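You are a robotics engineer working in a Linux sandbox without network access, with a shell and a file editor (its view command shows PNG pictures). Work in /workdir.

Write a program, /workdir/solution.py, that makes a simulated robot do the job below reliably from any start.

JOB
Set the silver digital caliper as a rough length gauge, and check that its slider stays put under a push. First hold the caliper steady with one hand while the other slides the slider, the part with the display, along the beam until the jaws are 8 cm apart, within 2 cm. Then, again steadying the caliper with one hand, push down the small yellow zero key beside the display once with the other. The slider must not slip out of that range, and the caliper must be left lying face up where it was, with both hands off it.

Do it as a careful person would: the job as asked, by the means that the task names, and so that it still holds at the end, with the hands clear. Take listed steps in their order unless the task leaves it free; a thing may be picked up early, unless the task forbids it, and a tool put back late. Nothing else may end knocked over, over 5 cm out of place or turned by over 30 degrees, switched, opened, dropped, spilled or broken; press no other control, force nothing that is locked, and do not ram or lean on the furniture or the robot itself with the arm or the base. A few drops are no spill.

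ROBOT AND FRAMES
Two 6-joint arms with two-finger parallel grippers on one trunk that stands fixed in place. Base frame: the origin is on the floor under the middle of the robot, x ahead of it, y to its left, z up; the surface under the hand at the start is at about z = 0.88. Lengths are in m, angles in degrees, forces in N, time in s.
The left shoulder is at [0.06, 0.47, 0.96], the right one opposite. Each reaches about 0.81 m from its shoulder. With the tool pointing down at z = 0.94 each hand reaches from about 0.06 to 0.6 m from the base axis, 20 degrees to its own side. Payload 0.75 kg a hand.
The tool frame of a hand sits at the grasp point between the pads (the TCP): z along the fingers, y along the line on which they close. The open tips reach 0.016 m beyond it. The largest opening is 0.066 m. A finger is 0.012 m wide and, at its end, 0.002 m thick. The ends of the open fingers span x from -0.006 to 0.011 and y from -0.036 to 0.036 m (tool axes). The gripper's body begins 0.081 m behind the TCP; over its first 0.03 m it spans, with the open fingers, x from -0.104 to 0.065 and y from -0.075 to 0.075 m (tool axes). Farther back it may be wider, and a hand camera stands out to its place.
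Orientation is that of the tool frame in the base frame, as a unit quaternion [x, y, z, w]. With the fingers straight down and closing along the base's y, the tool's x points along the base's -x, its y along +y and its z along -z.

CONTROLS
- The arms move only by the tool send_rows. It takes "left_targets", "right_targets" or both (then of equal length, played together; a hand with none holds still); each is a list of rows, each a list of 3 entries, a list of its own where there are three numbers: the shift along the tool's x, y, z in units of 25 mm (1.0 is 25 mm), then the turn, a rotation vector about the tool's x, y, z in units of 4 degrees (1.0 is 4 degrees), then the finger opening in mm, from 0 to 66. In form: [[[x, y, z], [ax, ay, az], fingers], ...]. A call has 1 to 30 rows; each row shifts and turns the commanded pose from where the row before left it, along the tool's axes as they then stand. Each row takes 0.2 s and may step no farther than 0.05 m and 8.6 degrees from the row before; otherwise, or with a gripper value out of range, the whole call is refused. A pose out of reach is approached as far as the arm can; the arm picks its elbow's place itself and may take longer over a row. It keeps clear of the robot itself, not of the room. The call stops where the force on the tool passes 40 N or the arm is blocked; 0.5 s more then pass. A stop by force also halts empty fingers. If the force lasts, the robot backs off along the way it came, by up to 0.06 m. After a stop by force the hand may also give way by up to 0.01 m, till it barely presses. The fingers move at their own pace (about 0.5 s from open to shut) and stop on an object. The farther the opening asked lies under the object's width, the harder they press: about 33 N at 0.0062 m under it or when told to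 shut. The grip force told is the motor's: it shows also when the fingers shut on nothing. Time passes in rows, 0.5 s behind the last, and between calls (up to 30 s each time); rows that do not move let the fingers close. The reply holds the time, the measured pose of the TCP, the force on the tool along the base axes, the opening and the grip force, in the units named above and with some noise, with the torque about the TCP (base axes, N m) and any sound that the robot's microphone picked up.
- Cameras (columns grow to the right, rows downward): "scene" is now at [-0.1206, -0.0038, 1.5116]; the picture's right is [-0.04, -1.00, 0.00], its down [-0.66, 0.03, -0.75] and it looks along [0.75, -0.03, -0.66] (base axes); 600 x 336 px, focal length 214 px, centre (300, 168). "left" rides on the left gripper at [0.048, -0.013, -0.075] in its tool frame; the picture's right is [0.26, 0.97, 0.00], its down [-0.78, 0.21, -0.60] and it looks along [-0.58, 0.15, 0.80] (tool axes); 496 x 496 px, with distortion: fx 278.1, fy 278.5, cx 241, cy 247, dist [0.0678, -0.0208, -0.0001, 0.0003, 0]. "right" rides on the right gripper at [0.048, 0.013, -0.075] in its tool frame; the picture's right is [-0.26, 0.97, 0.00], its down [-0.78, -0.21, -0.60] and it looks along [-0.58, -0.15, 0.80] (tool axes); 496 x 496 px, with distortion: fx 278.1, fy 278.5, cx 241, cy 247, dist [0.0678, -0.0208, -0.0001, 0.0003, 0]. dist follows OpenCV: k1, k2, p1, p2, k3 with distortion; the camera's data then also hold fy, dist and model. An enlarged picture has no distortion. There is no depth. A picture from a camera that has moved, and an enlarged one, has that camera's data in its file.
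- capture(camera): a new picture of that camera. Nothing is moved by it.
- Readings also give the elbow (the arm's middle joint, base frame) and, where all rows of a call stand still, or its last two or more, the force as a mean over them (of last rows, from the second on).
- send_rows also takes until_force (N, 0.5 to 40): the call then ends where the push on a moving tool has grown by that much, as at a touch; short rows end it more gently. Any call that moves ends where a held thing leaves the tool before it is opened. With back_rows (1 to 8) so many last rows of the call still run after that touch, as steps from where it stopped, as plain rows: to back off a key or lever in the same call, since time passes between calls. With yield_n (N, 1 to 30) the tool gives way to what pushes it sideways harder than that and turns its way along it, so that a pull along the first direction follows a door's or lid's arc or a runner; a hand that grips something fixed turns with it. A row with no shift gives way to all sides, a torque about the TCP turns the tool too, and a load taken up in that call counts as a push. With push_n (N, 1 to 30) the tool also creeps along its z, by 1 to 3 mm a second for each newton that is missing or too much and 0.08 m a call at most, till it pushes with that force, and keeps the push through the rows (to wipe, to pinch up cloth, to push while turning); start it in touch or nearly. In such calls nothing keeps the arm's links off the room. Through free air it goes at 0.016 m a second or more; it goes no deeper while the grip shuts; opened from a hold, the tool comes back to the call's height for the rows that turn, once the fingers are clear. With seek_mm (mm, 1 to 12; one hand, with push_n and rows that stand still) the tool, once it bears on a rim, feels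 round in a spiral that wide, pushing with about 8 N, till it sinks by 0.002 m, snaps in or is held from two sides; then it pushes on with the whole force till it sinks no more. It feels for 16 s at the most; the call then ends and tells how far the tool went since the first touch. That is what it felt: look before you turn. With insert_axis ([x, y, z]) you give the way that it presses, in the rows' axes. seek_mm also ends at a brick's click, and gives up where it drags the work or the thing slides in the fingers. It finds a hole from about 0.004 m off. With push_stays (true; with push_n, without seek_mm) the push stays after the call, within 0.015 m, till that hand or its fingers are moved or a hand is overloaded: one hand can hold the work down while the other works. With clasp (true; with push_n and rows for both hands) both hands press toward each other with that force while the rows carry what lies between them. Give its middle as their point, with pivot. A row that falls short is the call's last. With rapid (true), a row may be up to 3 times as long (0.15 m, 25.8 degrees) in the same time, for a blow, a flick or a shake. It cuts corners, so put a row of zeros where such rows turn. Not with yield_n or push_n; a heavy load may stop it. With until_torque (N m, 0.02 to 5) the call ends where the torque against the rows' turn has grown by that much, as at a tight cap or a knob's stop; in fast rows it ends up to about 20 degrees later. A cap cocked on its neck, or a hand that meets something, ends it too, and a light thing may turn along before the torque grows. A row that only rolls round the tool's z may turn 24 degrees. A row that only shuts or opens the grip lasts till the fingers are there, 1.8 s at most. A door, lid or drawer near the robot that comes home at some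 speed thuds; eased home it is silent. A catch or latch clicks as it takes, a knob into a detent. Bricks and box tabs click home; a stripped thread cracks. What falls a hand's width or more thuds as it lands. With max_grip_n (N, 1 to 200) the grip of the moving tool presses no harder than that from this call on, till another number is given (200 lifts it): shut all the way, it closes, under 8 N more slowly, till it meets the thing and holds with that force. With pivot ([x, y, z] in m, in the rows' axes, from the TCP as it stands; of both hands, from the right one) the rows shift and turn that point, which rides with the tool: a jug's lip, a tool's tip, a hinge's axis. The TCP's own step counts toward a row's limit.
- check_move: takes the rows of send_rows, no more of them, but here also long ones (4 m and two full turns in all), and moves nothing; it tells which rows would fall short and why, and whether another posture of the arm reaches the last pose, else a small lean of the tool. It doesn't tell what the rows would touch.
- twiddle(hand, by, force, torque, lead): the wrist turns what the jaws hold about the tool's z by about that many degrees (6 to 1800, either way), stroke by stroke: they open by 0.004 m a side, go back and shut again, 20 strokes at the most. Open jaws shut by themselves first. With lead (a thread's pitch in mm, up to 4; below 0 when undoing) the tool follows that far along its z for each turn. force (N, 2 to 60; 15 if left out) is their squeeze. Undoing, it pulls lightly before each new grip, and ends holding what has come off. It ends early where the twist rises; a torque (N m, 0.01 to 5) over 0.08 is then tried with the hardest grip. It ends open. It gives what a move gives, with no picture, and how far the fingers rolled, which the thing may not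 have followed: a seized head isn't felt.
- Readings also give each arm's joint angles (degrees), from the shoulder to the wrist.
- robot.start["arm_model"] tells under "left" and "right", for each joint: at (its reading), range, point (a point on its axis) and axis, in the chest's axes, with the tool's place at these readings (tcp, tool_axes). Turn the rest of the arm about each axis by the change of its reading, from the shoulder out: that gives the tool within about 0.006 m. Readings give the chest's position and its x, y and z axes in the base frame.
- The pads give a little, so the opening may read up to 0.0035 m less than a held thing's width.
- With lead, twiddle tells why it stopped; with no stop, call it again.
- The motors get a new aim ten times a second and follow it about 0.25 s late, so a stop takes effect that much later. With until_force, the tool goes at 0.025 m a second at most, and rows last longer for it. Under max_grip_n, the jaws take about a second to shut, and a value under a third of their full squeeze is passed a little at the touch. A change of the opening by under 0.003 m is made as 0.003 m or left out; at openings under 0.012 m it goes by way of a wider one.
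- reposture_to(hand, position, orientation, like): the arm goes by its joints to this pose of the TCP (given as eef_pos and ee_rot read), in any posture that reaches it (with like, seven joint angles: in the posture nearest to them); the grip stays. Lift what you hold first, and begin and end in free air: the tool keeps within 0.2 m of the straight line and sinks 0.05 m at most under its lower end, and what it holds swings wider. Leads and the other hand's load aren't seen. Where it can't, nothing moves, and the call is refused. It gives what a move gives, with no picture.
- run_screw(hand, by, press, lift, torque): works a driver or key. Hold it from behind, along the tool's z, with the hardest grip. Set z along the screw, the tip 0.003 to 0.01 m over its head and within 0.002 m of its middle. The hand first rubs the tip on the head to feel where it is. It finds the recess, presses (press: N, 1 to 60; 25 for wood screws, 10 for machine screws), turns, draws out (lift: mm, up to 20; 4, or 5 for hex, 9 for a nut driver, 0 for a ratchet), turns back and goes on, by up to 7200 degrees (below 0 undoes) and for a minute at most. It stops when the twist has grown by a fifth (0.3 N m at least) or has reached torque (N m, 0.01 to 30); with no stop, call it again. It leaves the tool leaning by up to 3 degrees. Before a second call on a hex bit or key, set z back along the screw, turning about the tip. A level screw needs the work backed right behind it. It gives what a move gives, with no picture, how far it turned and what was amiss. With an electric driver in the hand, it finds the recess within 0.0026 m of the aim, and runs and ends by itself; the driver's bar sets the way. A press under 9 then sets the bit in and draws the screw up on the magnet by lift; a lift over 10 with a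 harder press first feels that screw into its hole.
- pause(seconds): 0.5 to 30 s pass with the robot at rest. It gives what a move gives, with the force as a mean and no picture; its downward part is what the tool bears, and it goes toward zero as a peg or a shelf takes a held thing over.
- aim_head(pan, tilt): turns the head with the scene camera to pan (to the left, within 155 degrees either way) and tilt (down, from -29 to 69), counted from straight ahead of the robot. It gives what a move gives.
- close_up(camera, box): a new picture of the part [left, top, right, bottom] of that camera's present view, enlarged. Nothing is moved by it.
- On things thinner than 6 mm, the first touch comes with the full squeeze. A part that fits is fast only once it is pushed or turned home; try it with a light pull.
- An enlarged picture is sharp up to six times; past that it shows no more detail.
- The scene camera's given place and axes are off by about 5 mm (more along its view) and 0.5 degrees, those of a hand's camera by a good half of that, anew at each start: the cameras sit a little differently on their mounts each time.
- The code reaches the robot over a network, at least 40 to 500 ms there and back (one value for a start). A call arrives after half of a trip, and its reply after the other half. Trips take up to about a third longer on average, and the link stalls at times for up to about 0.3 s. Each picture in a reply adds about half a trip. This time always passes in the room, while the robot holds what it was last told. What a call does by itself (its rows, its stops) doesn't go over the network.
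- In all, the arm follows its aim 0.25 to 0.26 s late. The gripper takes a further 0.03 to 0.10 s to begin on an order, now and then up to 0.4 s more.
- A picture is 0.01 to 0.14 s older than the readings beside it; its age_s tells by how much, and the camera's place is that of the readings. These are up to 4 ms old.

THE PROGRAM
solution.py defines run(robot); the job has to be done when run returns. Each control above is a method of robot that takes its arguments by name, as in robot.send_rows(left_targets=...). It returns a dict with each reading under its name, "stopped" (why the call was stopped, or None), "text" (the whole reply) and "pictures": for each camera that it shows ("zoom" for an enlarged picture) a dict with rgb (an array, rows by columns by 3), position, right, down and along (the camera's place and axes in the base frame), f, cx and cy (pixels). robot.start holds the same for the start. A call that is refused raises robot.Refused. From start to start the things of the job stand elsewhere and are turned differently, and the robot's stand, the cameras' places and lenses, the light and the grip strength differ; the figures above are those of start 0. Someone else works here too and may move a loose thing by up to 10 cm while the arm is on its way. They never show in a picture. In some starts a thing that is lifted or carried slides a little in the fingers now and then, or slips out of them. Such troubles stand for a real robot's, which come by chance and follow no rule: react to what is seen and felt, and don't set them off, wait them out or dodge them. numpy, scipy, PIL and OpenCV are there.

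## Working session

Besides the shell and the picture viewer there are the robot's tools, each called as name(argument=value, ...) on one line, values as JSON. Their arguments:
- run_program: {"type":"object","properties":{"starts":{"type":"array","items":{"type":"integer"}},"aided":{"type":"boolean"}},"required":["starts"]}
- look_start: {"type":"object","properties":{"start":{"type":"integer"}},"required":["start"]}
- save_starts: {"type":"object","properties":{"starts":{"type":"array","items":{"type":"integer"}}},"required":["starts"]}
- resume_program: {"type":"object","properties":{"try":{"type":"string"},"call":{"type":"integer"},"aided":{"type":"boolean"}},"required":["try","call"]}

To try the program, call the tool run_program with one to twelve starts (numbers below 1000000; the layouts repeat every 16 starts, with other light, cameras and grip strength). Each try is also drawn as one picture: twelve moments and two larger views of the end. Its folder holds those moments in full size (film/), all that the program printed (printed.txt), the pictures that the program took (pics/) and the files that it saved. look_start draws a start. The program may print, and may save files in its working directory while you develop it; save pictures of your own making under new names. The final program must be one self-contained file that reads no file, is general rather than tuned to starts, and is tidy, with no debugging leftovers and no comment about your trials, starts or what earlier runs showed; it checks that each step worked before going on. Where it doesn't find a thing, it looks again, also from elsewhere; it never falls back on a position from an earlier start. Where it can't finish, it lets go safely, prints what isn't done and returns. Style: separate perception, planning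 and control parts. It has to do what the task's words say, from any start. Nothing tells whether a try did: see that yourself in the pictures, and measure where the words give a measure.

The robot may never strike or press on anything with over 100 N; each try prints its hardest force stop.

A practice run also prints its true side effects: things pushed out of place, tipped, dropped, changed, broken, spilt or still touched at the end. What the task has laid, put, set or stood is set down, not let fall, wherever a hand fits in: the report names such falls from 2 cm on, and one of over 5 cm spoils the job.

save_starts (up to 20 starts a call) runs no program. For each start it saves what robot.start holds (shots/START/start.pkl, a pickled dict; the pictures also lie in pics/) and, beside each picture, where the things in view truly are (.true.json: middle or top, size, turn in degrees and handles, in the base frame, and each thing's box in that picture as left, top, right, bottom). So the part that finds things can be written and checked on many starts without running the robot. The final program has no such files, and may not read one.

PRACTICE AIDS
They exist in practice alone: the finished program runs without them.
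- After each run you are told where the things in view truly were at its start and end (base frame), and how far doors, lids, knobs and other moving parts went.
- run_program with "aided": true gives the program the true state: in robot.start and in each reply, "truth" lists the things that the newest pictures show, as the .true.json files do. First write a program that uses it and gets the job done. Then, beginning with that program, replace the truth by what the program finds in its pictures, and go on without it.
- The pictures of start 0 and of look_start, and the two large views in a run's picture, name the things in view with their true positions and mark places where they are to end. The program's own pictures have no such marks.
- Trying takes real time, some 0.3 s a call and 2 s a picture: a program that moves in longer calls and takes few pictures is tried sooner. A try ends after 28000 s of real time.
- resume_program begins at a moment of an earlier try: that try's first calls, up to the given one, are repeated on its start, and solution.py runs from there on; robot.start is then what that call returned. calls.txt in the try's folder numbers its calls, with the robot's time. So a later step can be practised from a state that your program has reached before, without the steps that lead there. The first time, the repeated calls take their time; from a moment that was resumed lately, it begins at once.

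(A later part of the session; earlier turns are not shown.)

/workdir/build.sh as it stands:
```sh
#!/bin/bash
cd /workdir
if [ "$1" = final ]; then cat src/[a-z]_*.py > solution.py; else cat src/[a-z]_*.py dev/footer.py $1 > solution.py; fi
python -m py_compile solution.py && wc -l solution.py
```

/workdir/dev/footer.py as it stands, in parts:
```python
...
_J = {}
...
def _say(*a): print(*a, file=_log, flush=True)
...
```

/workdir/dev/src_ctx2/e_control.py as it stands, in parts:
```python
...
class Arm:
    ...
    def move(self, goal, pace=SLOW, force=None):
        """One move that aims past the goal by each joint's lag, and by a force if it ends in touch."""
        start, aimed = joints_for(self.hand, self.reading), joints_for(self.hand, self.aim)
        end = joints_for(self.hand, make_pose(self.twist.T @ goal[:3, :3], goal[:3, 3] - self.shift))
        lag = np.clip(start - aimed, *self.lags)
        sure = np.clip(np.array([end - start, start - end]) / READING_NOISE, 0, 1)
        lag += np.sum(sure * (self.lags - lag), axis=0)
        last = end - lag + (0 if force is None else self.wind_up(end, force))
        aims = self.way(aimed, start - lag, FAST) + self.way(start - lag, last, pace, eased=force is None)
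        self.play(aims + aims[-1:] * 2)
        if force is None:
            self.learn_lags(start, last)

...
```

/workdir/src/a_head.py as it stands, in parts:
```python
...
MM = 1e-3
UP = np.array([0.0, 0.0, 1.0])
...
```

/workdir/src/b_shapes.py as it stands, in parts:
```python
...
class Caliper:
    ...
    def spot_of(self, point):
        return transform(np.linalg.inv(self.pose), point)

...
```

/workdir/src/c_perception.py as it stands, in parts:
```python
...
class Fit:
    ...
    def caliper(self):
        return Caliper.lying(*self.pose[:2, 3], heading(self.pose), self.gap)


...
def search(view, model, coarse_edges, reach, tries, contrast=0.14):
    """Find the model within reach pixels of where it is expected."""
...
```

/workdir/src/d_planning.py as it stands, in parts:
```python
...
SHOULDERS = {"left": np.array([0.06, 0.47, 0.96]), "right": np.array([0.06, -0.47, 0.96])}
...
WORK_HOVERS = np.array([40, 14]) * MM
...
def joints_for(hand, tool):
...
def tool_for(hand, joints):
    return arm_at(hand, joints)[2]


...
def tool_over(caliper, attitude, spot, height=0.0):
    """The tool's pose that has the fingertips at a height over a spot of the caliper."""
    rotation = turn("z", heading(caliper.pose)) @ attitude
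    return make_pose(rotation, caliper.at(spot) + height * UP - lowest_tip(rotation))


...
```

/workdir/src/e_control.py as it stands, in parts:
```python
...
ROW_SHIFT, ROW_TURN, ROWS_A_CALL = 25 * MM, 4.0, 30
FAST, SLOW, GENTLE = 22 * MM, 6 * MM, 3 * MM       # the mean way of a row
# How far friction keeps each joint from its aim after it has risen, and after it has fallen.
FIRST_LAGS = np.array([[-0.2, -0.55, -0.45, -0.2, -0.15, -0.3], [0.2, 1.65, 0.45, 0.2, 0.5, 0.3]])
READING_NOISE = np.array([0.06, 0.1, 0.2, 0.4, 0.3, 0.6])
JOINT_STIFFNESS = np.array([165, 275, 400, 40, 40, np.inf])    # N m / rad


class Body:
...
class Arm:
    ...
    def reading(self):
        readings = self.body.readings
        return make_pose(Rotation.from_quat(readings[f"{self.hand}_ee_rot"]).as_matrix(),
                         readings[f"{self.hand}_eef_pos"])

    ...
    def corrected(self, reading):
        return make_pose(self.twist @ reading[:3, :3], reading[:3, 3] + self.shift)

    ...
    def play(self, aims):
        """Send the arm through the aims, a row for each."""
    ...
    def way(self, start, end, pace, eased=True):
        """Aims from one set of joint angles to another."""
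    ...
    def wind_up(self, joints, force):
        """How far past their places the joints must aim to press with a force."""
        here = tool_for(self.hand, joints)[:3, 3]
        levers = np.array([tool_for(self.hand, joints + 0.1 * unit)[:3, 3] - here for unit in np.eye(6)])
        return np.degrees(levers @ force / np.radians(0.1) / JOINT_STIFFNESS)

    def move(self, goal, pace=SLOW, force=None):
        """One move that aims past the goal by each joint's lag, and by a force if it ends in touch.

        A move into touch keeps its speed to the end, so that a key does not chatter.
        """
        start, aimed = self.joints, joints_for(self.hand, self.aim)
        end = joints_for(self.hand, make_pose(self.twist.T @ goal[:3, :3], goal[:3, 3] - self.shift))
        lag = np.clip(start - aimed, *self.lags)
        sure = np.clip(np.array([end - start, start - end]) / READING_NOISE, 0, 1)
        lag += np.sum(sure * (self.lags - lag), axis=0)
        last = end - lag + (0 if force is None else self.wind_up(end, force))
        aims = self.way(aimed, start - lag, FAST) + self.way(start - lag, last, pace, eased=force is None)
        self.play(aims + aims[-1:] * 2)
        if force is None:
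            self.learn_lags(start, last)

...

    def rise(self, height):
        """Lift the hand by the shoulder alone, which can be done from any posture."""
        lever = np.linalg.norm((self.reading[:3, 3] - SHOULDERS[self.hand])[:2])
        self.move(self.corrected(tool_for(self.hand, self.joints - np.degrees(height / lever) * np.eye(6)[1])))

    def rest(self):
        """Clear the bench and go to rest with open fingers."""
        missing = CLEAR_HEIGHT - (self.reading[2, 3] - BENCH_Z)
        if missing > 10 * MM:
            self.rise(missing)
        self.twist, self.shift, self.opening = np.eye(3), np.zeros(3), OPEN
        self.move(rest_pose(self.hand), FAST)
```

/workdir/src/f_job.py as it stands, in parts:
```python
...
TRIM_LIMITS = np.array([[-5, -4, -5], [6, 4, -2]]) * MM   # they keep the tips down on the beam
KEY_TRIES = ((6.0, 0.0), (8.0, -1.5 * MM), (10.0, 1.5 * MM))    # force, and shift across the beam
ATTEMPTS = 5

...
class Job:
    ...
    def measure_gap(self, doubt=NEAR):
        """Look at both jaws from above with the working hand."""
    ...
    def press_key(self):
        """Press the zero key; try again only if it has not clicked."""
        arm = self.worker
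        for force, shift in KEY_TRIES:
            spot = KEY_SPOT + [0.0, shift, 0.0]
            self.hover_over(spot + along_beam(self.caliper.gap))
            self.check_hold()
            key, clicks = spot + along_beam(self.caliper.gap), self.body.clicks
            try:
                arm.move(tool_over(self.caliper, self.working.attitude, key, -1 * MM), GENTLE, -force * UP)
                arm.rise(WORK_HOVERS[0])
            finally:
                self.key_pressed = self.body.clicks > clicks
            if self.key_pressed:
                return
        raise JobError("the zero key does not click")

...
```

run_program(starts=[38,36,27,29], aided=true)

```text
start 38: the program ran to its end; ended at 776 s after 407 calls; force stops 0; side effects: none; picture: runs/024_start38/film.png
truly, at the start (base frame, m): digital caliper middle [0.408, -0.088, 0.884], turned -45.0 degrees; caliper slider middle [0.361, -0.026, 0.889], slid to -0.0 (shut 0.0, open 0.15); caliper zero key middle [0.356, -0.035, 0.896], slid to -0.0 (shut 0.0, open 0.001); caliper power key middle [0.342, -0.021, 0.897], slid to -0.0 (shut 0.0, open 0.001); caliper lock screw middle [0.369, -0.006, 0.886], turned to 0.0 degrees (shut 0.0, open 180.0); steel block middle [0.595, 0.16, 0.89], turned -90.0 degrees; short clamp bolt middle [0.642, -0.284, 0.891], turned 77.0 degrees; aluminium block middle [0.59, 0.245, 0.895], turned -90.0 degrees; flange nut middle [0.639, -0.3, 0.89], turned 77.0 degrees; short bolt's clamp plate middle [0.66, -0.268, 0.892], slid to 0.011 (shut 0.0, open 0.066)
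truly, at the end (base frame, m): digital caliper middle [0.41, -0.089, 0.885], turned -45.0 degrees; caliper slider middle [0.42, -0.084, 0.888], slid to 0.0809 (shut 0.0, open 0.15); caliper zero key middle [0.415, -0.093, 0.896], slid to -0.0 (shut 0.0, open 0.001); caliper power key middle [0.401, -0.079, 0.896], slid to -0.0 (shut 0.0, open 0.001); caliper lock screw middle [0.429, -0.064, 0.885], turned to 0.0 degrees (shut 0.0, open 180.0); aluminium block middle [0.59, 0.245, 0.895], turned -90.0 degrees; vise knob middle [0.62, 0.36, 0.913], turned to -0.0 degrees (shut 0.0, open 360.0); steel block middle [0.595, 0.16, 0.89], turned -90.0 degrees; flange nut middle [0.639, -0.3, 0.89], turned 77.0 degrees; short clamp bolt middle [0.642, -0.284, 0.891], turned 77.0 degrees
truly, parts that move: caliper slider slides from 0 (shut) to 150 (open) mm: -0 at the start, -0 to 80.9 on the way, 80.9 at the end; caliper zero key slides from 0 (shut) to 1 (open) mm: -0 at the start, -0 to 1 on the way, -0 at the end; caliper power key slides from 0 (shut) to 1 (open) mm: -0 at the start, -0 to -0 on the way, -0 at the end; caliper lock screw turns from 0 (shut) to 180 (open) degrees: 0 at the start, 0 to 0 on the way, 0 at the end; short bolt's clamp plate slides from 0 (shut) to 66 (open) mm: 11 at the start, 11 to 11 on the way, 11 at the end; vise knob turns from 0 (shut) to 360 (open) degrees: -0 at the start, -0 to -0 on the way, -0 at the end; vise jaw slides from -40 (shut) to 44 (open) mm: -0 at the start, -0 to -0 on the way, -0 at the end; grinder switch turns from -12 (shut) to 12 (open) degrees: -12 at the start, -12 to -12 on the way, -12 at the end
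a 111112111111111111
b 111111111111111110
c 111111111111111111
d 111111111111111111
w 000000000000000000
x 000000000000000000
y 000000000000000000
z 000000000000000000
Done: the zero key is pressed and the jaws stay 81 mm apart.

start 36: the program ran to its end; ended at 677 s after 380 calls; force stops 0; side effects: none; picture: runs/024_start36/film.png
truly, at the start (base frame, m): digital caliper middle [0.408, 0.042, 0.884], turned -107.0 degrees; caliper slider middle [0.44, 0.113, 0.889], slid to -0.0 (shut 0.0, open 0.15); front handwheel grip middle [0.604, -0.558, 0.934], turned to 0.0 degrees (shut 0.0, open 360.0); steel block middle [0.595, 0.26, 0.89], turned -90.0 degrees; aluminium block middle [0.59, 0.345, 0.895], turned -90.0 degrees; front handwheel middle [0.647, -0.589, 0.946], turned to -0.1 degrees (shut 0.0, open 360.0)
truly, at the end (base frame, m): digital caliper middle [0.412, 0.042, 0.885], turned -109.0 degrees; caliper slider middle [0.421, 0.035, 0.888], slid to 0.0806 (shut 0.0, open 0.15); caliper zero key middle [0.411, 0.035, 0.896], slid to -0.0 (shut 0.0, open 0.001); caliper power key middle [0.418, 0.054, 0.896], slid to -0.0 (shut 0.0, open 0.001); aluminium block middle [0.59, 0.345, 0.895], turned -90.0 degrees; steel block middle [0.595, 0.26, 0.89], turned -90.0 degrees; caliper lock screw middle [0.443, 0.036, 0.885], turned to 0.0 degrees (shut 0.0, open 180.0); vise knob middle [0.62, 0.46, 0.913], turned to -0.0 degrees (shut 0.0, open 360.0)
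truly, parts that move: caliper slider slides from 0 (shut) to 150 (open) mm: -0 at the start, -0 to 81.3 on the way, 80.6 at the end; front handwheel grip turns from 0 (shut) to 360 (open) degrees: 0 at the start, 0 to 0 on the way, 0 at the end; front handwheel turns from 0 (shut) to 360 (open) degrees: -0.1 at the start, -0.1 to -0.1 on the way, -0.1 at the end; vise knob turns from 0 (shut) to 360 (open) degrees: -0 at the start, -0 to -0 on the way, -0 at the end; caliper zero key slides from 0 (shut) to 1 (open) mm: -0 at the start, -0 to 1 on the way, -0 at the end; caliper power key slides from 0 (shut) to 1 (open) mm: -0 at the start, -0 to -0 on the way, -0 at the end; short bolt's clamp plate slides from 0 (shut) to 66 (open) mm: 11 at the start, 11 to 11 on the way, 11 at the end; pink grinding wheel turns from 0 (shut) to 360 (open) degrees: -0 at the start, -0 to -0 on the way, -0 at the end
a 111121111111211111
b 111111211111111111
c 111111111111111111
d 111111111111111211
w 000000000000000000
x 000000000000000000
y 000000000100000000
z 000000000000000000
Done: the zero key is pressed and the jaws stay 81 mm apart.

start 27: the program ran to its end; ended at 731 s after 409 calls; force stops 0; side effects: none; picture: runs/024_start27/film.png
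truly, at the start (base frame, m): digital caliper middle [0.383, -0.128, 0.884], turned -65.0 degrees; caliper slider middle [0.36, -0.054, 0.889], slid to -0.0 (shut 0.0, open 0.15); caliper zero key middle [0.353, -0.06, 0.896], slid to -0.0 (shut 0.0, open 0.001); caliper power key middle [0.344, -0.042, 0.897], slid to -0.0 (shut 0.0, open 0.001); caliper lock screw middle [0.375, -0.038, 0.886], turned to 0.0 degrees (shut 0.0, open 180.0); steel block middle [0.595, 0.16, 0.89], turned -90.0 degrees; aluminium block middle [0.59, 0.245, 0.895], turned -90.0 degrees
truly, at the end (base frame, m): digital caliper middle [0.384, -0.128, 0.885], turned -66.0 degrees; caliper slider middle [0.396, -0.128, 0.888], slid to 0.0818 (shut 0.0, open 0.15); caliper zero key middle [0.389, -0.134, 0.896], slid to -0.0 (shut 0.0, open 0.001); caliper power key middle [0.38, -0.116, 0.896], slid to -0.0 (shut 0.0, open 0.001); caliper lock screw middle [0.411, -0.112, 0.885], turned to 0.0 degrees (shut 0.0, open 180.0); aluminium block middle [0.59, 0.245, 0.895], turned -90.0 degrees; vise knob middle [0.62, 0.36, 0.913], turned to -0.0 degrees (shut 0.0, open 360.0); steel block middle [0.595, 0.16, 0.89], turned -90.0 degrees; flange nut middle [0.639, -0.3, 0.89], turned 77.0 degrees; short clamp bolt middle [0.642, -0.284, 0.891], turned 77.0 degrees
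truly, parts that move: caliper slider slides from 0 (shut) to 150 (open) mm: -0 at the start, -0 to 81.8 on the way, 81.8 at the end; caliper zero key slides from 0 (shut) to 1 (open) mm: -0 at the start, -0 to 1 on the way, -0 at the end; caliper power key slides from 0 (shut) to 1 (open) mm: -0 at the start, -0 to -0 on the way, -0 at the end; caliper lock screw turns from 0 (shut) to 180 (open) degrees: 0 at the start, 0 to 0 on the way, 0 at the end; vise knob turns from 0 (shut) to 360 (open) degrees: -0 at the start, -0 to -0 on the way, -0 at the end; vise jaw slides from -40 (shut) to 44 (open) mm: -0 at the start, -0 to -0 on the way, -0 at the end; short bolt's clamp plate slides from 0 (shut) to 66 (open) mm: 11 at the start, 11 to 11 on the way, 11 at the end; grinder switch turns from -12 (shut) to 12 (open) degrees: -12 at the start, -12 to -12 on the way, -12 at the end
a 211111121111102111
b 111111111111111111
c 111111111111111111
d 111111011111111111
w 000000000000000000
x 000000000000010100
y 000000000100000000
z 000000000000000000
Done: the zero key is pressed and the jaws stay 82 mm apart.

start 29: the program ran to its end; ended at 651 s after 372 calls; force stops 0; side effects: none; picture: runs/024_start29/film.png
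truly, at the start (base frame, m): digital caliper middle [0.321, 0.047, 0.884], turned -159.0 degrees; caliper slider middle [0.397, 0.065, 0.889], slid to -0.0 (shut 0.0, open 0.15); caliper zero key middle [0.39, 0.073, 0.896], slid to -0.0 (shut 0.0, open 0.001); caliper power key middle [0.409, 0.08, 0.897], slid to -0.0 (shut 0.0, open 0.001); steel block middle [0.545, 0.16, 0.89], turned -90.0 degrees; aluminium block middle [0.54, 0.245, 0.895], turned -90.0 degrees; grinder switch middle [0.636, -0.025, 0.905], turned to -12.0 degrees (shut -12.0, open 12.0); vise knob middle [0.57, 0.359, 0.913], turned to -0.0 degrees (shut 0.0, open 360.0); short clamp bolt middle [0.592, -0.284, 0.891], turned 77.0 degrees; small plastic bag middle [0.656, -0.159, 0.883]; short bolt's clamp plate middle [0.609, -0.269, 0.892], slid to 0.011 (shut 0.0, open 0.066); flange nut middle [0.589, -0.3, 0.89], turned 77.0 degrees
truly, at the end (base frame, m): digital caliper middle [0.322, 0.048, 0.885], turned -160.0 degrees; caliper slider middle [0.324, 0.037, 0.888], slid to 0.0784 (shut 0.0, open 0.15); caliper zero key middle [0.318, 0.045, 0.896], slid to -0.0 (shut 0.0, open 0.001); caliper power key middle [0.337, 0.052, 0.896], slid to -0.0 (shut 0.0, open 0.001); aluminium block middle [0.54, 0.245, 0.895], turned -90.0 degrees; vise knob middle [0.57, 0.359, 0.913], turned to -0.0 degrees (shut 0.0, open 360.0); caliper lock screw middle [0.339, 0.02, 0.885], turned to 0.0 degrees (shut 0.0, open 180.0); steel block middle [0.545, 0.16, 0.89], turned -90.0 degrees; flange nut middle [0.589, -0.3, 0.89], turned 77.0 degrees; short clamp bolt middle [0.592, -0.284, 0.891], turned 77.0 degrees; short bolt's clamp plate middle [0.609, -0.269, 0.892], slid to 0.011 (shut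 0.0, open 0.066); drill vise middle [0.57, 0.49, 0.903], turned -90.0 degrees; brass block middle [0.63, 0.255, 0.892], turned -90.0 degrees
truly, parts that move: caliper slider slides from 0 (shut) to 150 (open) mm: -0 at the start, -0 to 78.5 on the way, 78.4 at the end; caliper zero key slides from 0 (shut) to 1 (open) mm: -0 at the start, -0 to 1 on the way, -0 at the end; caliper power key slides from 0 (shut) to 1 (open) mm: -0 at the start, -0 to -0 on the way, -0 at the end; grinder switch turns from -12 (shut) to 12 (open) degrees: -12 at the start, -12 to -12 on the way, -12 at the end; vise knob turns from 0 (shut) to 360 (open) degrees: -0 at the start, -0 to -0 on the way, -0 at the end; short bolt's clamp plate slides from 0 (shut) to 66 (open) mm: 11 at the start, 11 to 11 on the way, 11 at the end; vise jaw slides from -40 (shut) to 44 (open) mm: -0 at the start, -0 to -0 on the way, -0 at the end; caliper lock screw turns from 0 (shut) to 180 (open) degrees: 0 at the start, 0 to 0 on the way, 0 at the end
a 111211111111111111
b 211111111121111111
c 111111111111111111
d 111111111111212111
w 000000000000000000
x 000000000000000000
y 000000000000000000
z 000000000000000000
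Done: the zero key is pressed and the jaws stay 78 mm apart.
```

```bash
cd /workdir && python - <<'E'
import re,glob,numpy as np
np.set_printoptions(suppress=True,precision=1)
for d in sorted(glob.glob('runs/024*')):
    L=[l for l in open(d+'/dev.log').read().splitlines() if 'TEXT' not in l and 'MOVED' not in l]
    H=[];T=[]
    for i,l in enumerate(L):
        if l.startswith('PRESS') and l[6]!='a':
            e=[float(x) for x in re.search(r'err \[([^\]]*)\]',L[i-1]).group(1).split()]
            t=[float(x) for x in re.search(r'\[([^\]]*)\]',l).group(1).split()]
            H.append(e);T.append(t)
            if l.split()[5:7]!=['1','0']: print('   ',l,'hover err',e)
    H=np.array(H);T=np.array(T); print(d,'hover err',H.mean(0),H.std(0),H.min(0),H.max(0),'tip',T.mean(0),T.std(0))
E
```

```text
    PRESS d w 0 0 0 0 [-0.1 -1.1  0.8] hover err [-0.2, -0.9, -4.3]
runs/024_start27 hover err [-0.   0.1 -0.4] [0.6 0.9 1.8] [-1.1 -2.1 -5. ] [1.6 2.6 2.9] tip [ 0.3 -1.  -0.6] [0.9 1.4 0.5]
    PRESS b x 0 0 2 0 [ 1.5 -2.5 -0.8] hover err [0.3, 0.8, 2.2]
    PRESS b w 0 0 2 0 [ 1.4 -2.9 -1.3] hover err [-0.0, -0.3, -1.5]
    PRESS d z 0 0 2 0 [ 1.1 -2.2 -1.3] hover err [0.5, -0.2, 0.9]
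    PRESS d x 0 0 2 0 [ 0.7 -0.4 -0.7] hover err [-0.3, 0.2, -0.4]
runs/024_start29 hover err [0.1 0.1 0.1] [0.5 0.6 0.8] [-1.2 -1.1 -1.5] [1.5 1.5 2.2] tip [ 0.5 -1.3 -0.8] [0.8 0.9 0.3]
    PRESS b y 0 0 2 0 [ 0.6 -3.  -0.8] hover err [0.3, -0.4, 1.4]
    PRESS d y 0 0 2 0 [ 0.5 -2.6 -0.8] hover err [0.6, -0.4, 1.1]
runs/024_start36 hover err [ 0.1 -0.2 -0.1] [0.6 0.5 1.2] [-1.2 -1.7 -3.6] [1.2 1.1 1.9] tip [-0.1 -1.5 -0.4] [0.9 0.9 0.3]
    PRESS b z 0 0 0 0 [-1.1 -0.4  2.2] hover err [0.3, 0.8, -1.7]
runs/024_start38 hover err [-0.  -0.   0.2] [0.4 0.5 1.3] [-1.3 -1.1 -3.4] [0.9 0.9 3.7] tip [ 0.1 -1.1 -1. ] [0.9 0.8 0.5]
```

```bash
cd /workdir && python - <<'E'
def sub(p,a,b):
    s=open(p).read(); assert s.count(a)==1,(p,a,s.count(a)); open(p,'w').write(s.replace(a,b))
p='src/e_control.py'
sub(p,'''FAST, SLOW, GENTLE = 22 * MM, 6 * MM, 3 * MM       # the mean way of a row
''','''STROKE, FAST, SLOW, GENTLE = 36 * MM, 22 * MM, 6 * MM, 3 * MM    # the mean way of a row
''')
sub(p,'''JOINT_STIFFNESS = np.array([165, 275, 400, 40, 40, np.inf])    # N m / rad
''','''JOINT_STIFFNESS = np.array([165, 275, 400, 40, 40, np.inf])      # N m / rad
SHOULDER = np.eye(6)[1]
''')
sub(p,'''        """One move that aims past the goal by each joint's lag, and by a force if it ends in touch.

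        A move into touch keeps its speed to the end, so that a key does not chatter.
        """
''','''        """One move that aims past the goal by each joint's lag, and by a force if it ends in touch."""
''')
s=open(p).read()
a=s.index('    def rise(self'); b=s.index('    def rest(self')
s=s[:a]+'''    def lifted(self, height):
        """The joint angles with the hand lifted by the shoulder alone, which any posture allows."""
        lever = np.linalg.norm((self.reading[:3, 3] - SHOULDERS[self.hand])[:2])
        return self.joints - np.degrees(height / lever) * SHOULDER

    def rise(self, height):
        self.move(self.corrected(tool_for(self.hand, self.lifted(height))))

    def tap(self, depth, force, height):
        """Press down by a depth and come up to a height, each in a quick stroke of the shoulder.

        A key chatters under a fingertip that lingers or skids.
        """
        aimed = joints_for(self.hand, self.aim)
        down = self.lifted(-depth) - self.lags[0] + self.wind_up(self.joints, -force * UP)
        up = self.lifted(height) - self.lags[1]
        down, up = (np.where(SHOULDER, joints, aimed) for joints in (down, up))
        press, release = self.way(aimed, down, STROKE, eased=False), self.way(down, up, STROKE, eased=False)
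        self.play(press + press[-1:] * 2 + release + release[-1:] * 2)

'''+s[b:]
open(p,'w').write(s)
p='src/f_job.py'
sub(p,'''KEY_TRIES = ((6.0, 0.0), (8.0, -1.5 * MM), (10.0, 1.5 * MM))    # force, and shift across the beam
''','''KEY_TRIES = ((8.0, 0.0), (10.0, -1.5 * MM), (12.0, 1.5 * MM))    # force, and shift across the beam
KEY_HOVER, KEY_TRAVEL = 5.5 * MM, 1 * MM
''')
sub(p,'''                arm.move(tool_over(self.caliper, self.working.attitude, key, -1 * MM), GENTLE, -force * UP)
                arm.rise(WORK_HOVERS[0])
''','''                arm.move(tool_over(self.caliper, self.working.attitude, key, KEY_HOVER))
                arm.tap(self.caliper.spot_of(arm.tip)[2] - key[2] + KEY_TRAVEL, force, WORK_HOVERS[0])
''')
E
cat > dev/x_press.py <<'E'

_pk_orig = Job.press_key
def press_key(self):
    out = ""
    for rep in range(22):
        n, c = self.body.clicks, _J["call"]
        _pk_orig(self)
        out += str(self.body.clicks - n) + ("r" if _J["call"] - c > 10 else "")
        _say("PRESS", self.body.clicks - n)
        self.measure_gap() if rep % 2 else None
    print(out)
Job.press_key = press_key
ATTEMPTS = 1
E
./build.sh dev/x_press.py
```

```text
1205 solution.py
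```

run_program(starts=[40,43,44,46,51,55], aided=true)

```text
start 40: the program ran to its end; ended at 440 s after 257 calls; force stops 0; side effects: none; picture: runs/025_start40/film.png
truly, at the start (base frame, m): digital caliper middle [0.407, 0.002, 0.884], turned -79.0 degrees; caliper slider middle [0.403, 0.079, 0.889], slid to -0.0 (shut 0.0, open 0.15); caliper zero key middle [0.394, 0.074, 0.896], slid to -0.0 (shut 0.0, open 0.001); caliper power key middle [0.391, 0.094, 0.897], slid to -0.0 (shut 0.0, open 0.001); aluminium block middle [0.54, 0.245, 0.895], turned -90.0 degrees; steel block middle [0.545, 0.16, 0.89], turned -90.0 degrees; vise knob middle [0.57, 0.36, 0.913], turned to -0.0 degrees (shut 0.0, open 360.0); brass block middle [0.63, 0.255, 0.892], turned -90.0 degrees; short clamp bolt middle [0.592, -0.284, 0.891], turned 77.0 degrees; flange nut middle [0.589, -0.3, 0.89], turned 77.0 degrees; grinder switch middle [0.636, -0.025, 0.905], turned to -12.0 degrees (shut -12.0, open 12.0); short bolt's clamp plate middle [0.61, -0.268, 0.892], slid to 0.011 (shut 0.0, open 0.066)
truly, at the end (base frame, m): digital caliper middle [0.412, 0.003, 0.885], turned -80.0 degrees; caliper slider middle [0.423, 0.001, 0.888], slid to 0.0814 (shut 0.0, open 0.15); caliper zero key middle [0.414, -0.004, 0.896], slid to -0.0 (shut 0.0, open 0.001); aluminium block middle [0.54, 0.245, 0.895], turned -90.0 degrees; vise knob middle [0.57, 0.36, 0.913], turned to -0.0 degrees (shut 0.0, open 360.0); steel block middle [0.545, 0.16, 0.89], turned -90.0 degrees; caliper power key middle [0.411, 0.016, 0.896], slid to -0.0 (shut 0.0, open 0.001); flange nut middle [0.589, -0.3, 0.89], turned 77.0 degrees; short clamp bolt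 middle [0.592, -0.284, 0.891], turned 77.0 degrees; vise jaw middle [0.57, 0.49, 0.913], slid to -0.0 (shut -0.04, open 0.044); short bolt's clamp plate middle [0.61, -0.268, 0.892], slid to 0.011 (shut 0.0, open 0.066); caliper lock screw middle [0.442, 0.012, 0.885], turned to 0.0 degrees (shut 0.0, open 180.0); drill vise middle [0.57, 0.49, 0.903], turned -90.0 degrees; brass block middle [0.63, 0.255, 0.892], turned -90.0 degrees
truly, parts that move: caliper slider slides from 0 (shut) to 150 (open) mm: -0 at the start, -0 to 81.4 on the way, 81.4 at the end; caliper zero key slides from 0 (shut) to 1 (open) mm: -0 at the start, -0 to -0 on the way, -0 at the end; caliper power key slides from 0 (shut) to 1 (open) mm: -0 at the start, -0 to -0 on the way, -0 at the end; vise knob turns from 0 (shut) to 360 (open) degrees: -0 at the start, -0 to -0 on the way, -0 at the end; grinder switch turns from -12 (shut) to 12 (open) degrees: -12 at the start, -12 to -12 on the way, -12 at the end; short bolt's clamp plate slides from 0 (shut) to 66 (open) mm: 11 at the start, 11 to 11 on the way, 11 at the end; vise jaw slides from -40 (shut) to 44 (open) mm: -0 at the start, -0 to -0 on the way, -0 at the end; pink grinding wheel turns from 0 (shut) to 360 (open) degrees: -0 at the start, -0 to -0 on the way, -0 at the end
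1111111111111111111111
Done: the zero key is pressed and the jaws stay 81 mm apart.

start 43: the program ran to its end; ended at 505 s after 258 calls; force stops 0; side effects: none; picture: runs/025_start43/film.png
truly, at the start (base frame, m): digital caliper middle [0.383, -0.128, 0.884], turned -65.0 degrees; caliper slider middle [0.36, -0.054, 0.889], slid to -0.0 (shut 0.0, open 0.15); caliper zero key middle [0.353, -0.06, 0.896], slid to -0.0 (shut 0.0, open 0.001); caliper power key middle [0.344, -0.042, 0.897], slid to -0.0 (shut 0.0, open 0.001); vise jaw middle [0.62, 0.489, 0.913], slid to -0.0 (shut -0.04, open 0.044); drill vise middle [0.62, 0.49, 0.903], turned -90.0 degrees; vise knob middle [0.62, 0.359, 0.913], turned to -0.0 degrees (shut 0.0, open 360.0)
truly, at the end (base frame, m): digital caliper middle [0.384, -0.128, 0.885], turned -65.0 degrees; caliper slider middle [0.395, -0.127, 0.888], slid to 0.0805 (shut 0.0, open 0.15); caliper zero key middle [0.388, -0.134, 0.896], slid to -0.0 (shut 0.0, open 0.001); caliper power key middle [0.38, -0.115, 0.896], slid to -0.0 (shut 0.0, open 0.001); caliper lock screw middle [0.41, -0.111, 0.885], turned to 0.0 degrees (shut 0.0, open 180.0); aluminium block middle [0.59, 0.245, 0.895], turned -90.0 degrees; vise knob middle [0.62, 0.359, 0.913], turned to -0.0 degrees (shut 0.0, open 360.0); steel block middle [0.595, 0.16, 0.89], turned -90.0 degrees; flange nut middle [0.639, -0.3, 0.89], turned 77.0 degrees; short clamp bolt middle [0.642, -0.284, 0.891], turned 77.0 degrees
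truly, parts that move: caliper slider slides from 0 (shut) to 150 (open) mm: -0 at the start, -0 to 80.5 on the way, 80.5 at the end; caliper zero key slides from 0 (shut) to 1 (open) mm: -0 at the start, -0 to -0 on the way, -0 at the end; caliper power key slides from 0 (shut) to 1 (open) mm: -0 at the start, -0 to -0 on the way, -0 at the end; vise jaw slides from -40 (shut) to 44 (open) mm: -0 at the start, -0 to -0 on the way, -0 at the end; vise knob turns from 0 (shut) to 360 (open) degrees: -0 at the start, -0 to -0 on the way, -0 at the end; caliper lock screw turns from 0 (shut) to 180 (open) degrees: 0 at the start, 0 to 0 on the way, 0 at the end; short bolt's clamp plate slides from 0 (shut) to 66 (open) mm: 11 at the start, 11 to 11 on the way, 11 at the end; grinder switch turns from -12 (shut) to 12 (open) degrees: -12 at the start, -12 to -12 on the way, -12 at the end
1111111111111111111111
Done: the zero key is pressed and the jaws stay 80 mm apart.

start 44: the program ran to its end; ended at 501 s after 258 calls; force stops 0; side effects: none; picture: runs/025_start44/film.png
truly, at the start (base frame, m): digital caliper middle [0.478, -0.07, 0.884], turned -100.0 degrees; caliper slider middle [0.502, 0.004, 0.889], slid to -0.0 (shut 0.0, open 0.15); steel block middle [0.595, 0.26, 0.89], turned -90.0 degrees; flange nut middle [0.639, -0.2, 0.89], turned 77.0 degrees; short clamp bolt middle [0.642, -0.184, 0.891], turned 77.0 degrees
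truly, at the end (base frame, m): digital caliper middle [0.48, -0.069, 0.885], turned -101.0 degrees; caliper slider middle [0.49, -0.076, 0.888], slid to 0.0816 (shut 0.0, open 0.15); caliper zero key middle [0.48, -0.077, 0.896], slid to -0.0 (shut 0.0, open 0.001); aluminium block middle [0.59, 0.345, 0.895], turned -90.0 degrees; caliper power key middle [0.484, -0.057, 0.896], slid to -0.0 (shut 0.0, open 0.001); steel block middle [0.595, 0.26, 0.89], turned -90.0 degrees; caliper lock screw middle [0.511, -0.071, 0.885], turned to 0.0 degrees (shut 0.0, open 180.0); vise knob middle [0.62, 0.459, 0.913], turned to -0.0 degrees (shut 0.0, open 360.0); nylon offcut middle [0.631, -0.258, 0.881], turned -65.0 degrees
truly, parts that move: caliper slider slides from 0 (shut) to 150 (open) mm: -0 at the start, -0 to 81.6 on the way, 81.6 at the end; vise knob turns from 0 (shut) to 360 (open) degrees: -0 at the start, -0 to -0 on the way, -0 at the end; caliper zero key slides from 0 (shut) to 1 (open) mm: -0 at the start, -0 to -0 on the way, -0 at the end; caliper power key slides from 0 (shut) to 1 (open) mm: -0 at the start, -0 to -0 on the way, -0 at the end; short bolt's clamp plate slides from 0 (shut) to 66 (open) mm: 11 at the start, 11 to 11 on the way, 11 at the end; long bolt's clamp plate slides from 0 (shut) to 76 (open) mm: 31.5 at the start, 31.5 to 31.5 on the way, 31.5 at the end; pink grinding wheel turns from 0 (shut) to 360 (open) degrees: -0 at the start, -0 to -0 on the way, -0 at the end; pliers arm turns from 0 (shut) to 28 (open) degrees: 0 at the start, 0 to 0 on the way, 0 at the end
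1111111111111111111111
Done: the zero key is pressed and the jaws stay 81 mm apart.

start 46: the program ran to its end; ended at 532 s after 259 calls; force stops 0; side effects: none; picture: runs/025_start46/film.png
truly, at the start (base frame, m): digital caliper middle [0.427, -0.07, 0.884], turned -124.0 degrees; caliper slider middle [0.479, -0.013, 0.889], slid to -0.0 (shut 0.0, open 0.15); aluminium block middle [0.59, 0.095, 0.895], turned -90.0 degrees; steel block middle [0.595, 0.01, 0.89], turned -90.0 degrees; vise knob middle [0.62, 0.21, 0.913], turned to -0.0 degrees (shut 0.0, open 360.0)
truly, at the end (base frame, m): digital caliper middle [0.429, -0.069, 0.885], turned -125.0 degrees; caliper slider middle [0.436, -0.078, 0.888], slid to 0.0803 (shut 0.0, open 0.15); caliper zero key middle [0.426, -0.075, 0.896], slid to -0.0 (shut 0.0, open 0.001); caliper power key middle [0.438, -0.059, 0.896], slid to -0.0 (shut 0.0, open 0.001); caliper lock screw middle [0.457, -0.083, 0.885], turned to 0.0 degrees (shut 0.0, open 180.0); vise jaw middle [0.62, 0.34, 0.913], slid to -0.0 (shut -0.04, open 0.044); drill vise middle [0.62, 0.34, 0.903], turned -90.0 degrees; vise knob middle [0.62, 0.21, 0.913], turned to -0.0 degrees (shut 0.0, open 360.0)
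truly, parts that move: caliper slider slides from 0 (shut) to 150 (open) mm: -0 at the start, -0 to 80.3 on the way, 80.3 at the end; vise knob turns from 0 (shut) to 360 (open) degrees: -0 at the start, -0 to -0 on the way, -0 at the end; vise jaw slides from -40 (shut) to 44 (open) mm: -0 at the start, -0 to -0 on the way, -0 at the end; caliper zero key slides from 0 (shut) to 1 (open) mm: -0 at the start, -0 to -0 on the way, -0 at the end; caliper power key slides from 0 (shut) to 1 (open) mm: -0 at the start, -0 to -0 on the way, -0 at the end; grinder switch turns from -12 (shut) to 12 (open) degrees: -12 at the start, -12 to -12 on the way, -12 at the end; short bolt's clamp plate slides from 0 (shut) to 66 (open) mm: 11 at the start, 11 to 11 on the way, 11 at the end; pink grinding wheel turns from 0 (shut) to 360 (open) degrees: -0 at the start, -0 to -0 on the way, -0 at the end
1111111111111111111111
Done: the zero key is pressed and the jaws stay 80 mm apart.

start 51: the program ran to its end; ended at 446 s after 257 calls; force stops 0; side effects: none; picture: runs/025_start51/film.png
truly, at the start (base frame, m): digital caliper middle [0.391, -0.106, 0.884], turned -22.0 degrees; caliper slider middle [0.323, -0.068, 0.889], slid to -0.0 (shut 0.0, open 0.15); caliper zero key middle [0.323, -0.078, 0.896], slid to -0.0 (shut 0.0, open 0.001); caliper power key middle [0.304, -0.07, 0.897], slid to -0.0 (shut 0.0, open 0.001); caliper lock screw middle [0.323, -0.046, 0.886], turned to 0.0 degrees (shut 0.0, open 180.0); steel block middle [0.595, 0.16, 0.89], turned -90.0 degrees; aluminium block middle [0.59, 0.245, 0.895], turned -90.0 degrees; short clamp bolt middle [0.642, -0.284, 0.891], turned 77.0 degrees; flange nut middle [0.639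, -0.3, 0.89], turned 77.0 degrees; short bolt's clamp plate middle [0.659, -0.269, 0.892], slid to 0.011 (shut 0.0, open 0.066)
truly, at the end (base frame, m): digital caliper middle [0.391, -0.106, 0.885], turned -22.0 degrees; caliper slider middle [0.402, -0.099, 0.888], slid to 0.0838 (shut 0.0, open 0.15); caliper zero key middle [0.401, -0.108, 0.896], slid to -0.0 (shut 0.0, open 0.001); caliper power key middle [0.382, -0.101, 0.896], slid to -0.0 (shut 0.0, open 0.001); caliper lock screw middle [0.402, -0.077, 0.885], turned to 0.0 degrees (shut 0.0, open 180.0); aluminium block middle [0.59, 0.245, 0.895], turned -90.0 degrees; vise knob middle [0.62, 0.359, 0.913], turned to -0.0 degrees (shut 0.0, open 360.0); steel block middle [0.595, 0.16, 0.89], turned -90.0 degrees; flange nut middle [0.639, -0.3, 0.89], turned 77.0 degrees; short clamp bolt middle [0.642, -0.284, 0.891], turned 77.0 degrees
truly, parts that move: caliper slider slides from 0 (shut) to 150 (open) mm: -0 at the start, -0 to 83.8 on the way, 83.8 at the end; caliper zero key slides from 0 (shut) to 1 (open) mm: -0 at the start, -0 to -0 on the way, -0 at the end; caliper power key slides from 0 (shut) to 1 (open) mm: -0 at the start, -0 to -0 on the way, -0 at the end; caliper lock screw turns from 0 (shut) to 180 (open) degrees: 0 at the start, 0 to 0 on the way, 0 at the end; short bolt's clamp plate slides from 0 (shut) to 66 (open) mm: 11 at the start, 11 to 11 on the way, 11 at the end; vise knob turns from 0 (shut) to 360 (open) degrees: -0 at the start, -0 to -0 on the way, -0 at the end; vise jaw slides from -40 (shut) to 44 (open) mm: -0 at the start, -0 to -0 on the way, -0 at the end; pink grinding wheel turns from 0 (shut) to 360 (open) degrees: -0 at the start, -0 to -0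 on the way, -0 at the end
1111111111111111111111
Done: the zero key is pressed and the jaws stay 83 mm apart.

start 55: the program ran to its end; ended at 465 s after 259 calls; force stops 0; side effects: none; picture: runs/025_start55/film.png
truly, at the start (base frame, m): digital caliper middle [0.337, -0.088, 0.884], turned -117.0 degrees; caliper slider middle [0.382, -0.024, 0.889], slid to -0.0 (shut 0.0, open 0.15); caliper zero key middle [0.372, -0.022, 0.896], slid to -0.0 (shut 0.0, open 0.001); vise knob middle [0.57, 0.41, 0.913], turned to -0.0 degrees (shut 0.0, open 360.0); vise jaw middle [0.57, 0.54, 0.913], slid to -0.0 (shut -0.04, open 0.044); drill vise middle [0.57, 0.54, 0.903], turned -90.0 degrees; caliper power key middle [0.381, -0.005, 0.897], slid to -0.0 (shut 0.0, open 0.001); caliper lock screw middle [0.404, -0.026, 0.886], turned to 0.0 degrees (shut 0.0, open 180.0); aluminium block middle [0.54, 0.295, 0.895], turned -90.0 degrees; brass block middle [0.63, 0.305, 0.892], turned -90.0 degrees; short clamp bolt middle [0.592, -0.234, 0.891], turned 77.0 degrees; flange nut middle [0.589, -0.25, 0.89], turned 77.0 degrees; steel bush middle [0.68, 0.37, 0.895], turned -90.0 degrees; steel block middle [0.545, 0.21, 0.89], turned -90.0 degrees; spur gear middle [0.69, 0.44, 0.886], turned -90.0 degrees; short bolt's clamp plate middle [0.61, -0.218, 0.892], slid to 0.011 (shut 0.0, open 0.066)
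truly, at the end (base frame, m): digital caliper middle [0.337, -0.086, 0.885], turned -118.0 degrees; caliper slider middle [0.345, -0.093, 0.888], slid to 0.0792 (shut 0.0, open 0.15); caliper zero key middle [0.336, -0.091, 0.896], slid to -0.0 (shut 0.0, open 0.001); caliper lock screw middle [0.368, -0.096, 0.885], turned to 0.0 degrees (shut 0.0, open 180.0); caliper power key middle [0.345, -0.074, 0.896], slid to -0.0 (shut 0.0, open 0.001); aluminium block middle [0.54, 0.295, 0.895], turned -90.0 degrees; steel block middle [0.545, 0.21, 0.89], turned -90.0 degrees; vise knob middle [0.57, 0.41, 0.913], turned to -0.0 degrees (shut 0.0, open 360.0); flange nut middle [0.589, -0.25, 0.89], turned 77.0 degrees; short clamp bolt middle [0.592, -0.234, 0.891], turned 77.0 degrees; short bolt's clamp plate middle [0.61, -0.218, 0.892], slid to 0.011 (shut 0.0, open 0.066); brass block middle [0.63, 0.305, 0.892], turned -90.0 degrees; vise jaw middle [0.57, 0.54, 0.913], slid to -0.0 (shut -0.04, open 0.044)
truly, parts that move: caliper slider slides from 0 (shut) to 150 (open) mm: -0 at the start, -0 to 79.2 on the way, 79.2 at the end; caliper zero key slides from 0 (shut) to 1 (open) mm: -0 at the start, -0 to -0 on the way, -0 at the end; vise knob turns from 0 (shut) to 360 (open) degrees: -0 at the start, -0 to -0 on the way, -0 at the end; vise jaw slides from -40 (shut) to 44 (open) mm: -0 at the start, -0 to -0 on the way, -0 at the end; caliper power key slides from 0 (shut) to 1 (open) mm: -0 at the start, -0 to -0 on the way, -0 at the end; caliper lock screw turns from 0 (shut) to 180 (open) degrees: 0 at the start, 0 to 0 on the way, 0 at the end; short bolt's clamp plate slides from 0 (shut) to 66 (open) mm: 11 at the start, 11 to 11 on the way,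 11 at the end; front handwheel grip turns from 0 (shut) to 360 (open) degrees: 0 at the start, 0 to 0 on the way, 0 at the end
1111111111111111111111
Done: the zero key is pressed and the jaws stay 79 mm apart.
```

```bash
cd /workdir && cat build.sh && wc -l src/*.py && cat src/e_control.py
```

```text
#!/bin/bash
cd /workdir
if [ "$1" = final ]; then cat src/[a-z]_*.py > solution.py; else cat src/[a-z]_*.py dev/footer.py $1 > solution.py; fi
python -m py_compile solution.py && wc -l solution.py
   69 src/a_head.py
  121 src/b_shapes.py
  328 src/c_perception.py
  157 src/d_planning.py
  161 src/e_control.py
  263 src/f_job.py
 1099 total

# ========================================================================= control

ROW_SHIFT, ROW_TURN, ROWS_A_CALL = 25 * MM, 4.0, 30
STROKE, FAST, SLOW, GENTLE = 36 * MM, 22 * MM, 6 * MM, 3 * MM    # the mean way of a row
# How far friction keeps each joint from its aim after it has risen, and after it has fallen.
FIRST_LAGS = np.array([[-0.2, -0.55, -0.45, -0.2, -0.15, -0.3], [0.2, 1.65, 0.45, 0.2, 0.5, 0.3]])
READING_NOISE = np.array([0.06, 0.1, 0.2, 0.4, 0.3, 0.6])
JOINT_STIFFNESS = np.array([165, 275, 400, 40, 40, np.inf])      # N m / rad
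SHOULDER = np.eye(6)[1]


class Body:
    """The link to the robot, with its newest readings and a count of the clicks it has heard."""

    def __init__(self, robot):
        self.robot, self.readings, self.clicks = robot, robot.start, 0

    def call(self, control, **arguments):
        try:
            reply = getattr(self.robot, control)(**arguments)
        except self.robot.Refused as refusal:
            raise JobError(f"{control} was refused: {refusal}") from refusal
        self.clicks += str(reply.get("heard")).count("click")
        if "left_eef_pos" in reply:
            self.readings = reply
        return reply

    def picture(self, camera):
        return self.call("capture", camera=camera)["pictures"][camera]


def row_between(start, end, opening):
    step = np.linalg.inv(start) @ end
    return [(step[:3, 3] / ROW_SHIFT).tolist(),
            (np.degrees(rotation_vector(step[:3, :3])) / ROW_TURN).tolist(), float(opening / MM)]


class Arm:
    """One soft arm.  Its poses are those that its camera has confirmed, not the bare readings."""

    def __init__(self, body, hand):
        self.body, self.hand = body, hand
        self.aim, self.opening = self.reading, OPEN
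        self.lags = FIRST_LAGS.copy()
        self.twist, self.shift = np.eye(3), np.zeros(3)
        self.mount = np.linalg.inv(self.reading) @ camera_pose(body.readings["pictures"][hand])

    @property
    def reading(self):
        readings = self.body.readings
        return make_pose(Rotation.from_quat(readings[f"{self.hand}_ee_rot"]).as_matrix(),
                         readings[f"{self.hand}_eef_pos"])

    @property
    def joints(self):
        return joints_for(self.hand, self.reading)

    @property
    def width(self):
        return max(0.0, self.body.readings[f"{self.hand}_width"])

    @property
    def tool(self):
        return self.corrected(self.reading)

    @property
    def tip(self):
        return self.tool[:3, 3] + lowest_tip(self.tool[:3, :3])

    @property
    def balls(self):
        return arm_balls(self.hand, self.joints)

    def corrected(self, reading):
        return make_pose(self.twist @ reading[:3, :3], reading[:3, 3] + self.shift)

    def correct(self, tool):
        """Take in where the tool has been seen to be."""
        reading = self.reading
        self.twist, self.shift = tool[:3, :3] @ reading[:3, :3].T, tool[:3, 3] - reading[:3, 3]

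    def play(self, aims):
        """Send the arm through the aims, a row for each."""
        for first in range(0, len(aims), ROWS_A_CALL):
            poses = [self.aim, *aims[first:first + ROWS_A_CALL]]
            rows = [row_between(a, b, self.opening) for a, b in zip(poses[:-1], poses[1:])]
            stopped = self.body.call("send_rows", **{f"{self.hand}_targets": rows})["stopped"]
            self.aim = self.reading if stopped else poses[-1]
            if stopped:
                raise JobError(f"the {self.hand} arm was stopped: {stopped}")

    def set_fingers(self, opening):
        if opening != self.opening:
            self.opening = opening
            self.play([self.aim] * 4)

    def way(self, start, end, pace, eased=True):
        """Aims from one set of joint angles to another."""
        length, angle = distance(tool_for(self.hand, start), tool_for(self.hand, end))
        count = int(np.ceil(max(length / pace, angle / 4, np.abs(end - start).max() / 4, 1e-6)))
        shares = np.arange(1, count + 1) / count
        if eased:
            shares = (1 - np.cos(np.pi * shares)) / 2
        return [tool_for(self.hand, start + share * (end - start)) for share in shares]

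    def wind_up(self, joints, force):
        """How far past their places the joints must aim to press with a force."""
        here = tool_for(self.hand, joints)[:3, 3]
        levers = np.array([tool_for(self.hand, joints + 0.1 * unit)[:3, 3] - here for unit in np.eye(6)])
        return np.degrees(levers @ force / np.radians(0.1) / JOINT_STIFFNESS)

    def move(self, goal, pace=SLOW, force=None):
        """One move that aims past the goal by each joint's lag, and by a force if it ends in touch."""
        start, aimed = self.joints, joints_for(self.hand, self.aim)
        end = joints_for(self.hand, make_pose(self.twist.T @ goal[:3, :3], goal[:3, 3] - self.shift))
        lag = np.clip(start - aimed, *self.lags)
        sure = np.clip(np.array([end - start, start - end]) / READING_NOISE, 0, 1)
        lag += np.sum(sure * (self.lags - lag), axis=0)
        last = end - lag + (0 if force is None else self.wind_up(end, force))
        aims = self.way(aimed, start - lag, FAST) + self.way(start - lag, last, pace, eased=force is None)
        self.play(aims + aims[-1:] * 2)
        if force is None:
            self.learn_lags(start, last)

    def learn_lags(self, start, aimed):
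        """A joint that has turned lags by its full friction; one that has not, by no more."""
        now = self.joints
        turned = np.array([now - start, start - now]) > 3 * READING_NOISE
        beyond = now - aimed - np.clip(now - aimed, *self.lags)
        change = np.where(turned.any(axis=0), turned * (now - aimed - self.lags), beyond)
        self.lags = np.sort(self.lags + 0.5 * np.clip(change, -0.5, 0.5), axis=0)

    def lifted(self, height):
        """The joint angles with the hand lifted by the shoulder alone, which any posture allows."""
        lever = np.linalg.norm((self.reading[:3, 3] - SHOULDERS[self.hand])[:2])
        return self.joints - np.degrees(height / lever) * SHOULDER

    def rise(self, height):
        self.move(self.corrected(tool_for(self.hand, self.lifted(height))))

    def tap(self, depth, force, height):
        """Press down by a depth and come up to a height, each in a quick stroke of the shoulder.

        A key chatters under a fingertip that lingers or skids.
        """
        aimed = joints_for(self.hand, self.aim)
        down = self.lifted(-depth) - self.lags[0] + self.wind_up(self.joints, -force * UP)
        up = self.lifted(height) - self.lags[1]
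        down, up = (np.where(SHOULDER, joints, aimed) for joints in (down, up))
        press, release = self.way(aimed, down, STROKE, eased=False), self.way(down, up, STROKE, eased=False)
        self.play(press + press[-1:] * 2 + release + release[-1:] * 2)

    def rest(self):
        """Clear the bench and go to rest with open fingers."""
        missing = CLEAR_HEIGHT - (self.reading[2, 3] - BENCH_Z)
        if missing > 10 * MM:
            self.rise(missing)
        self.twist, self.shift, self.opening = np.eye(3), np.zeros(3), OPEN
        self.move(rest_pose(self.hand), FAST)
```

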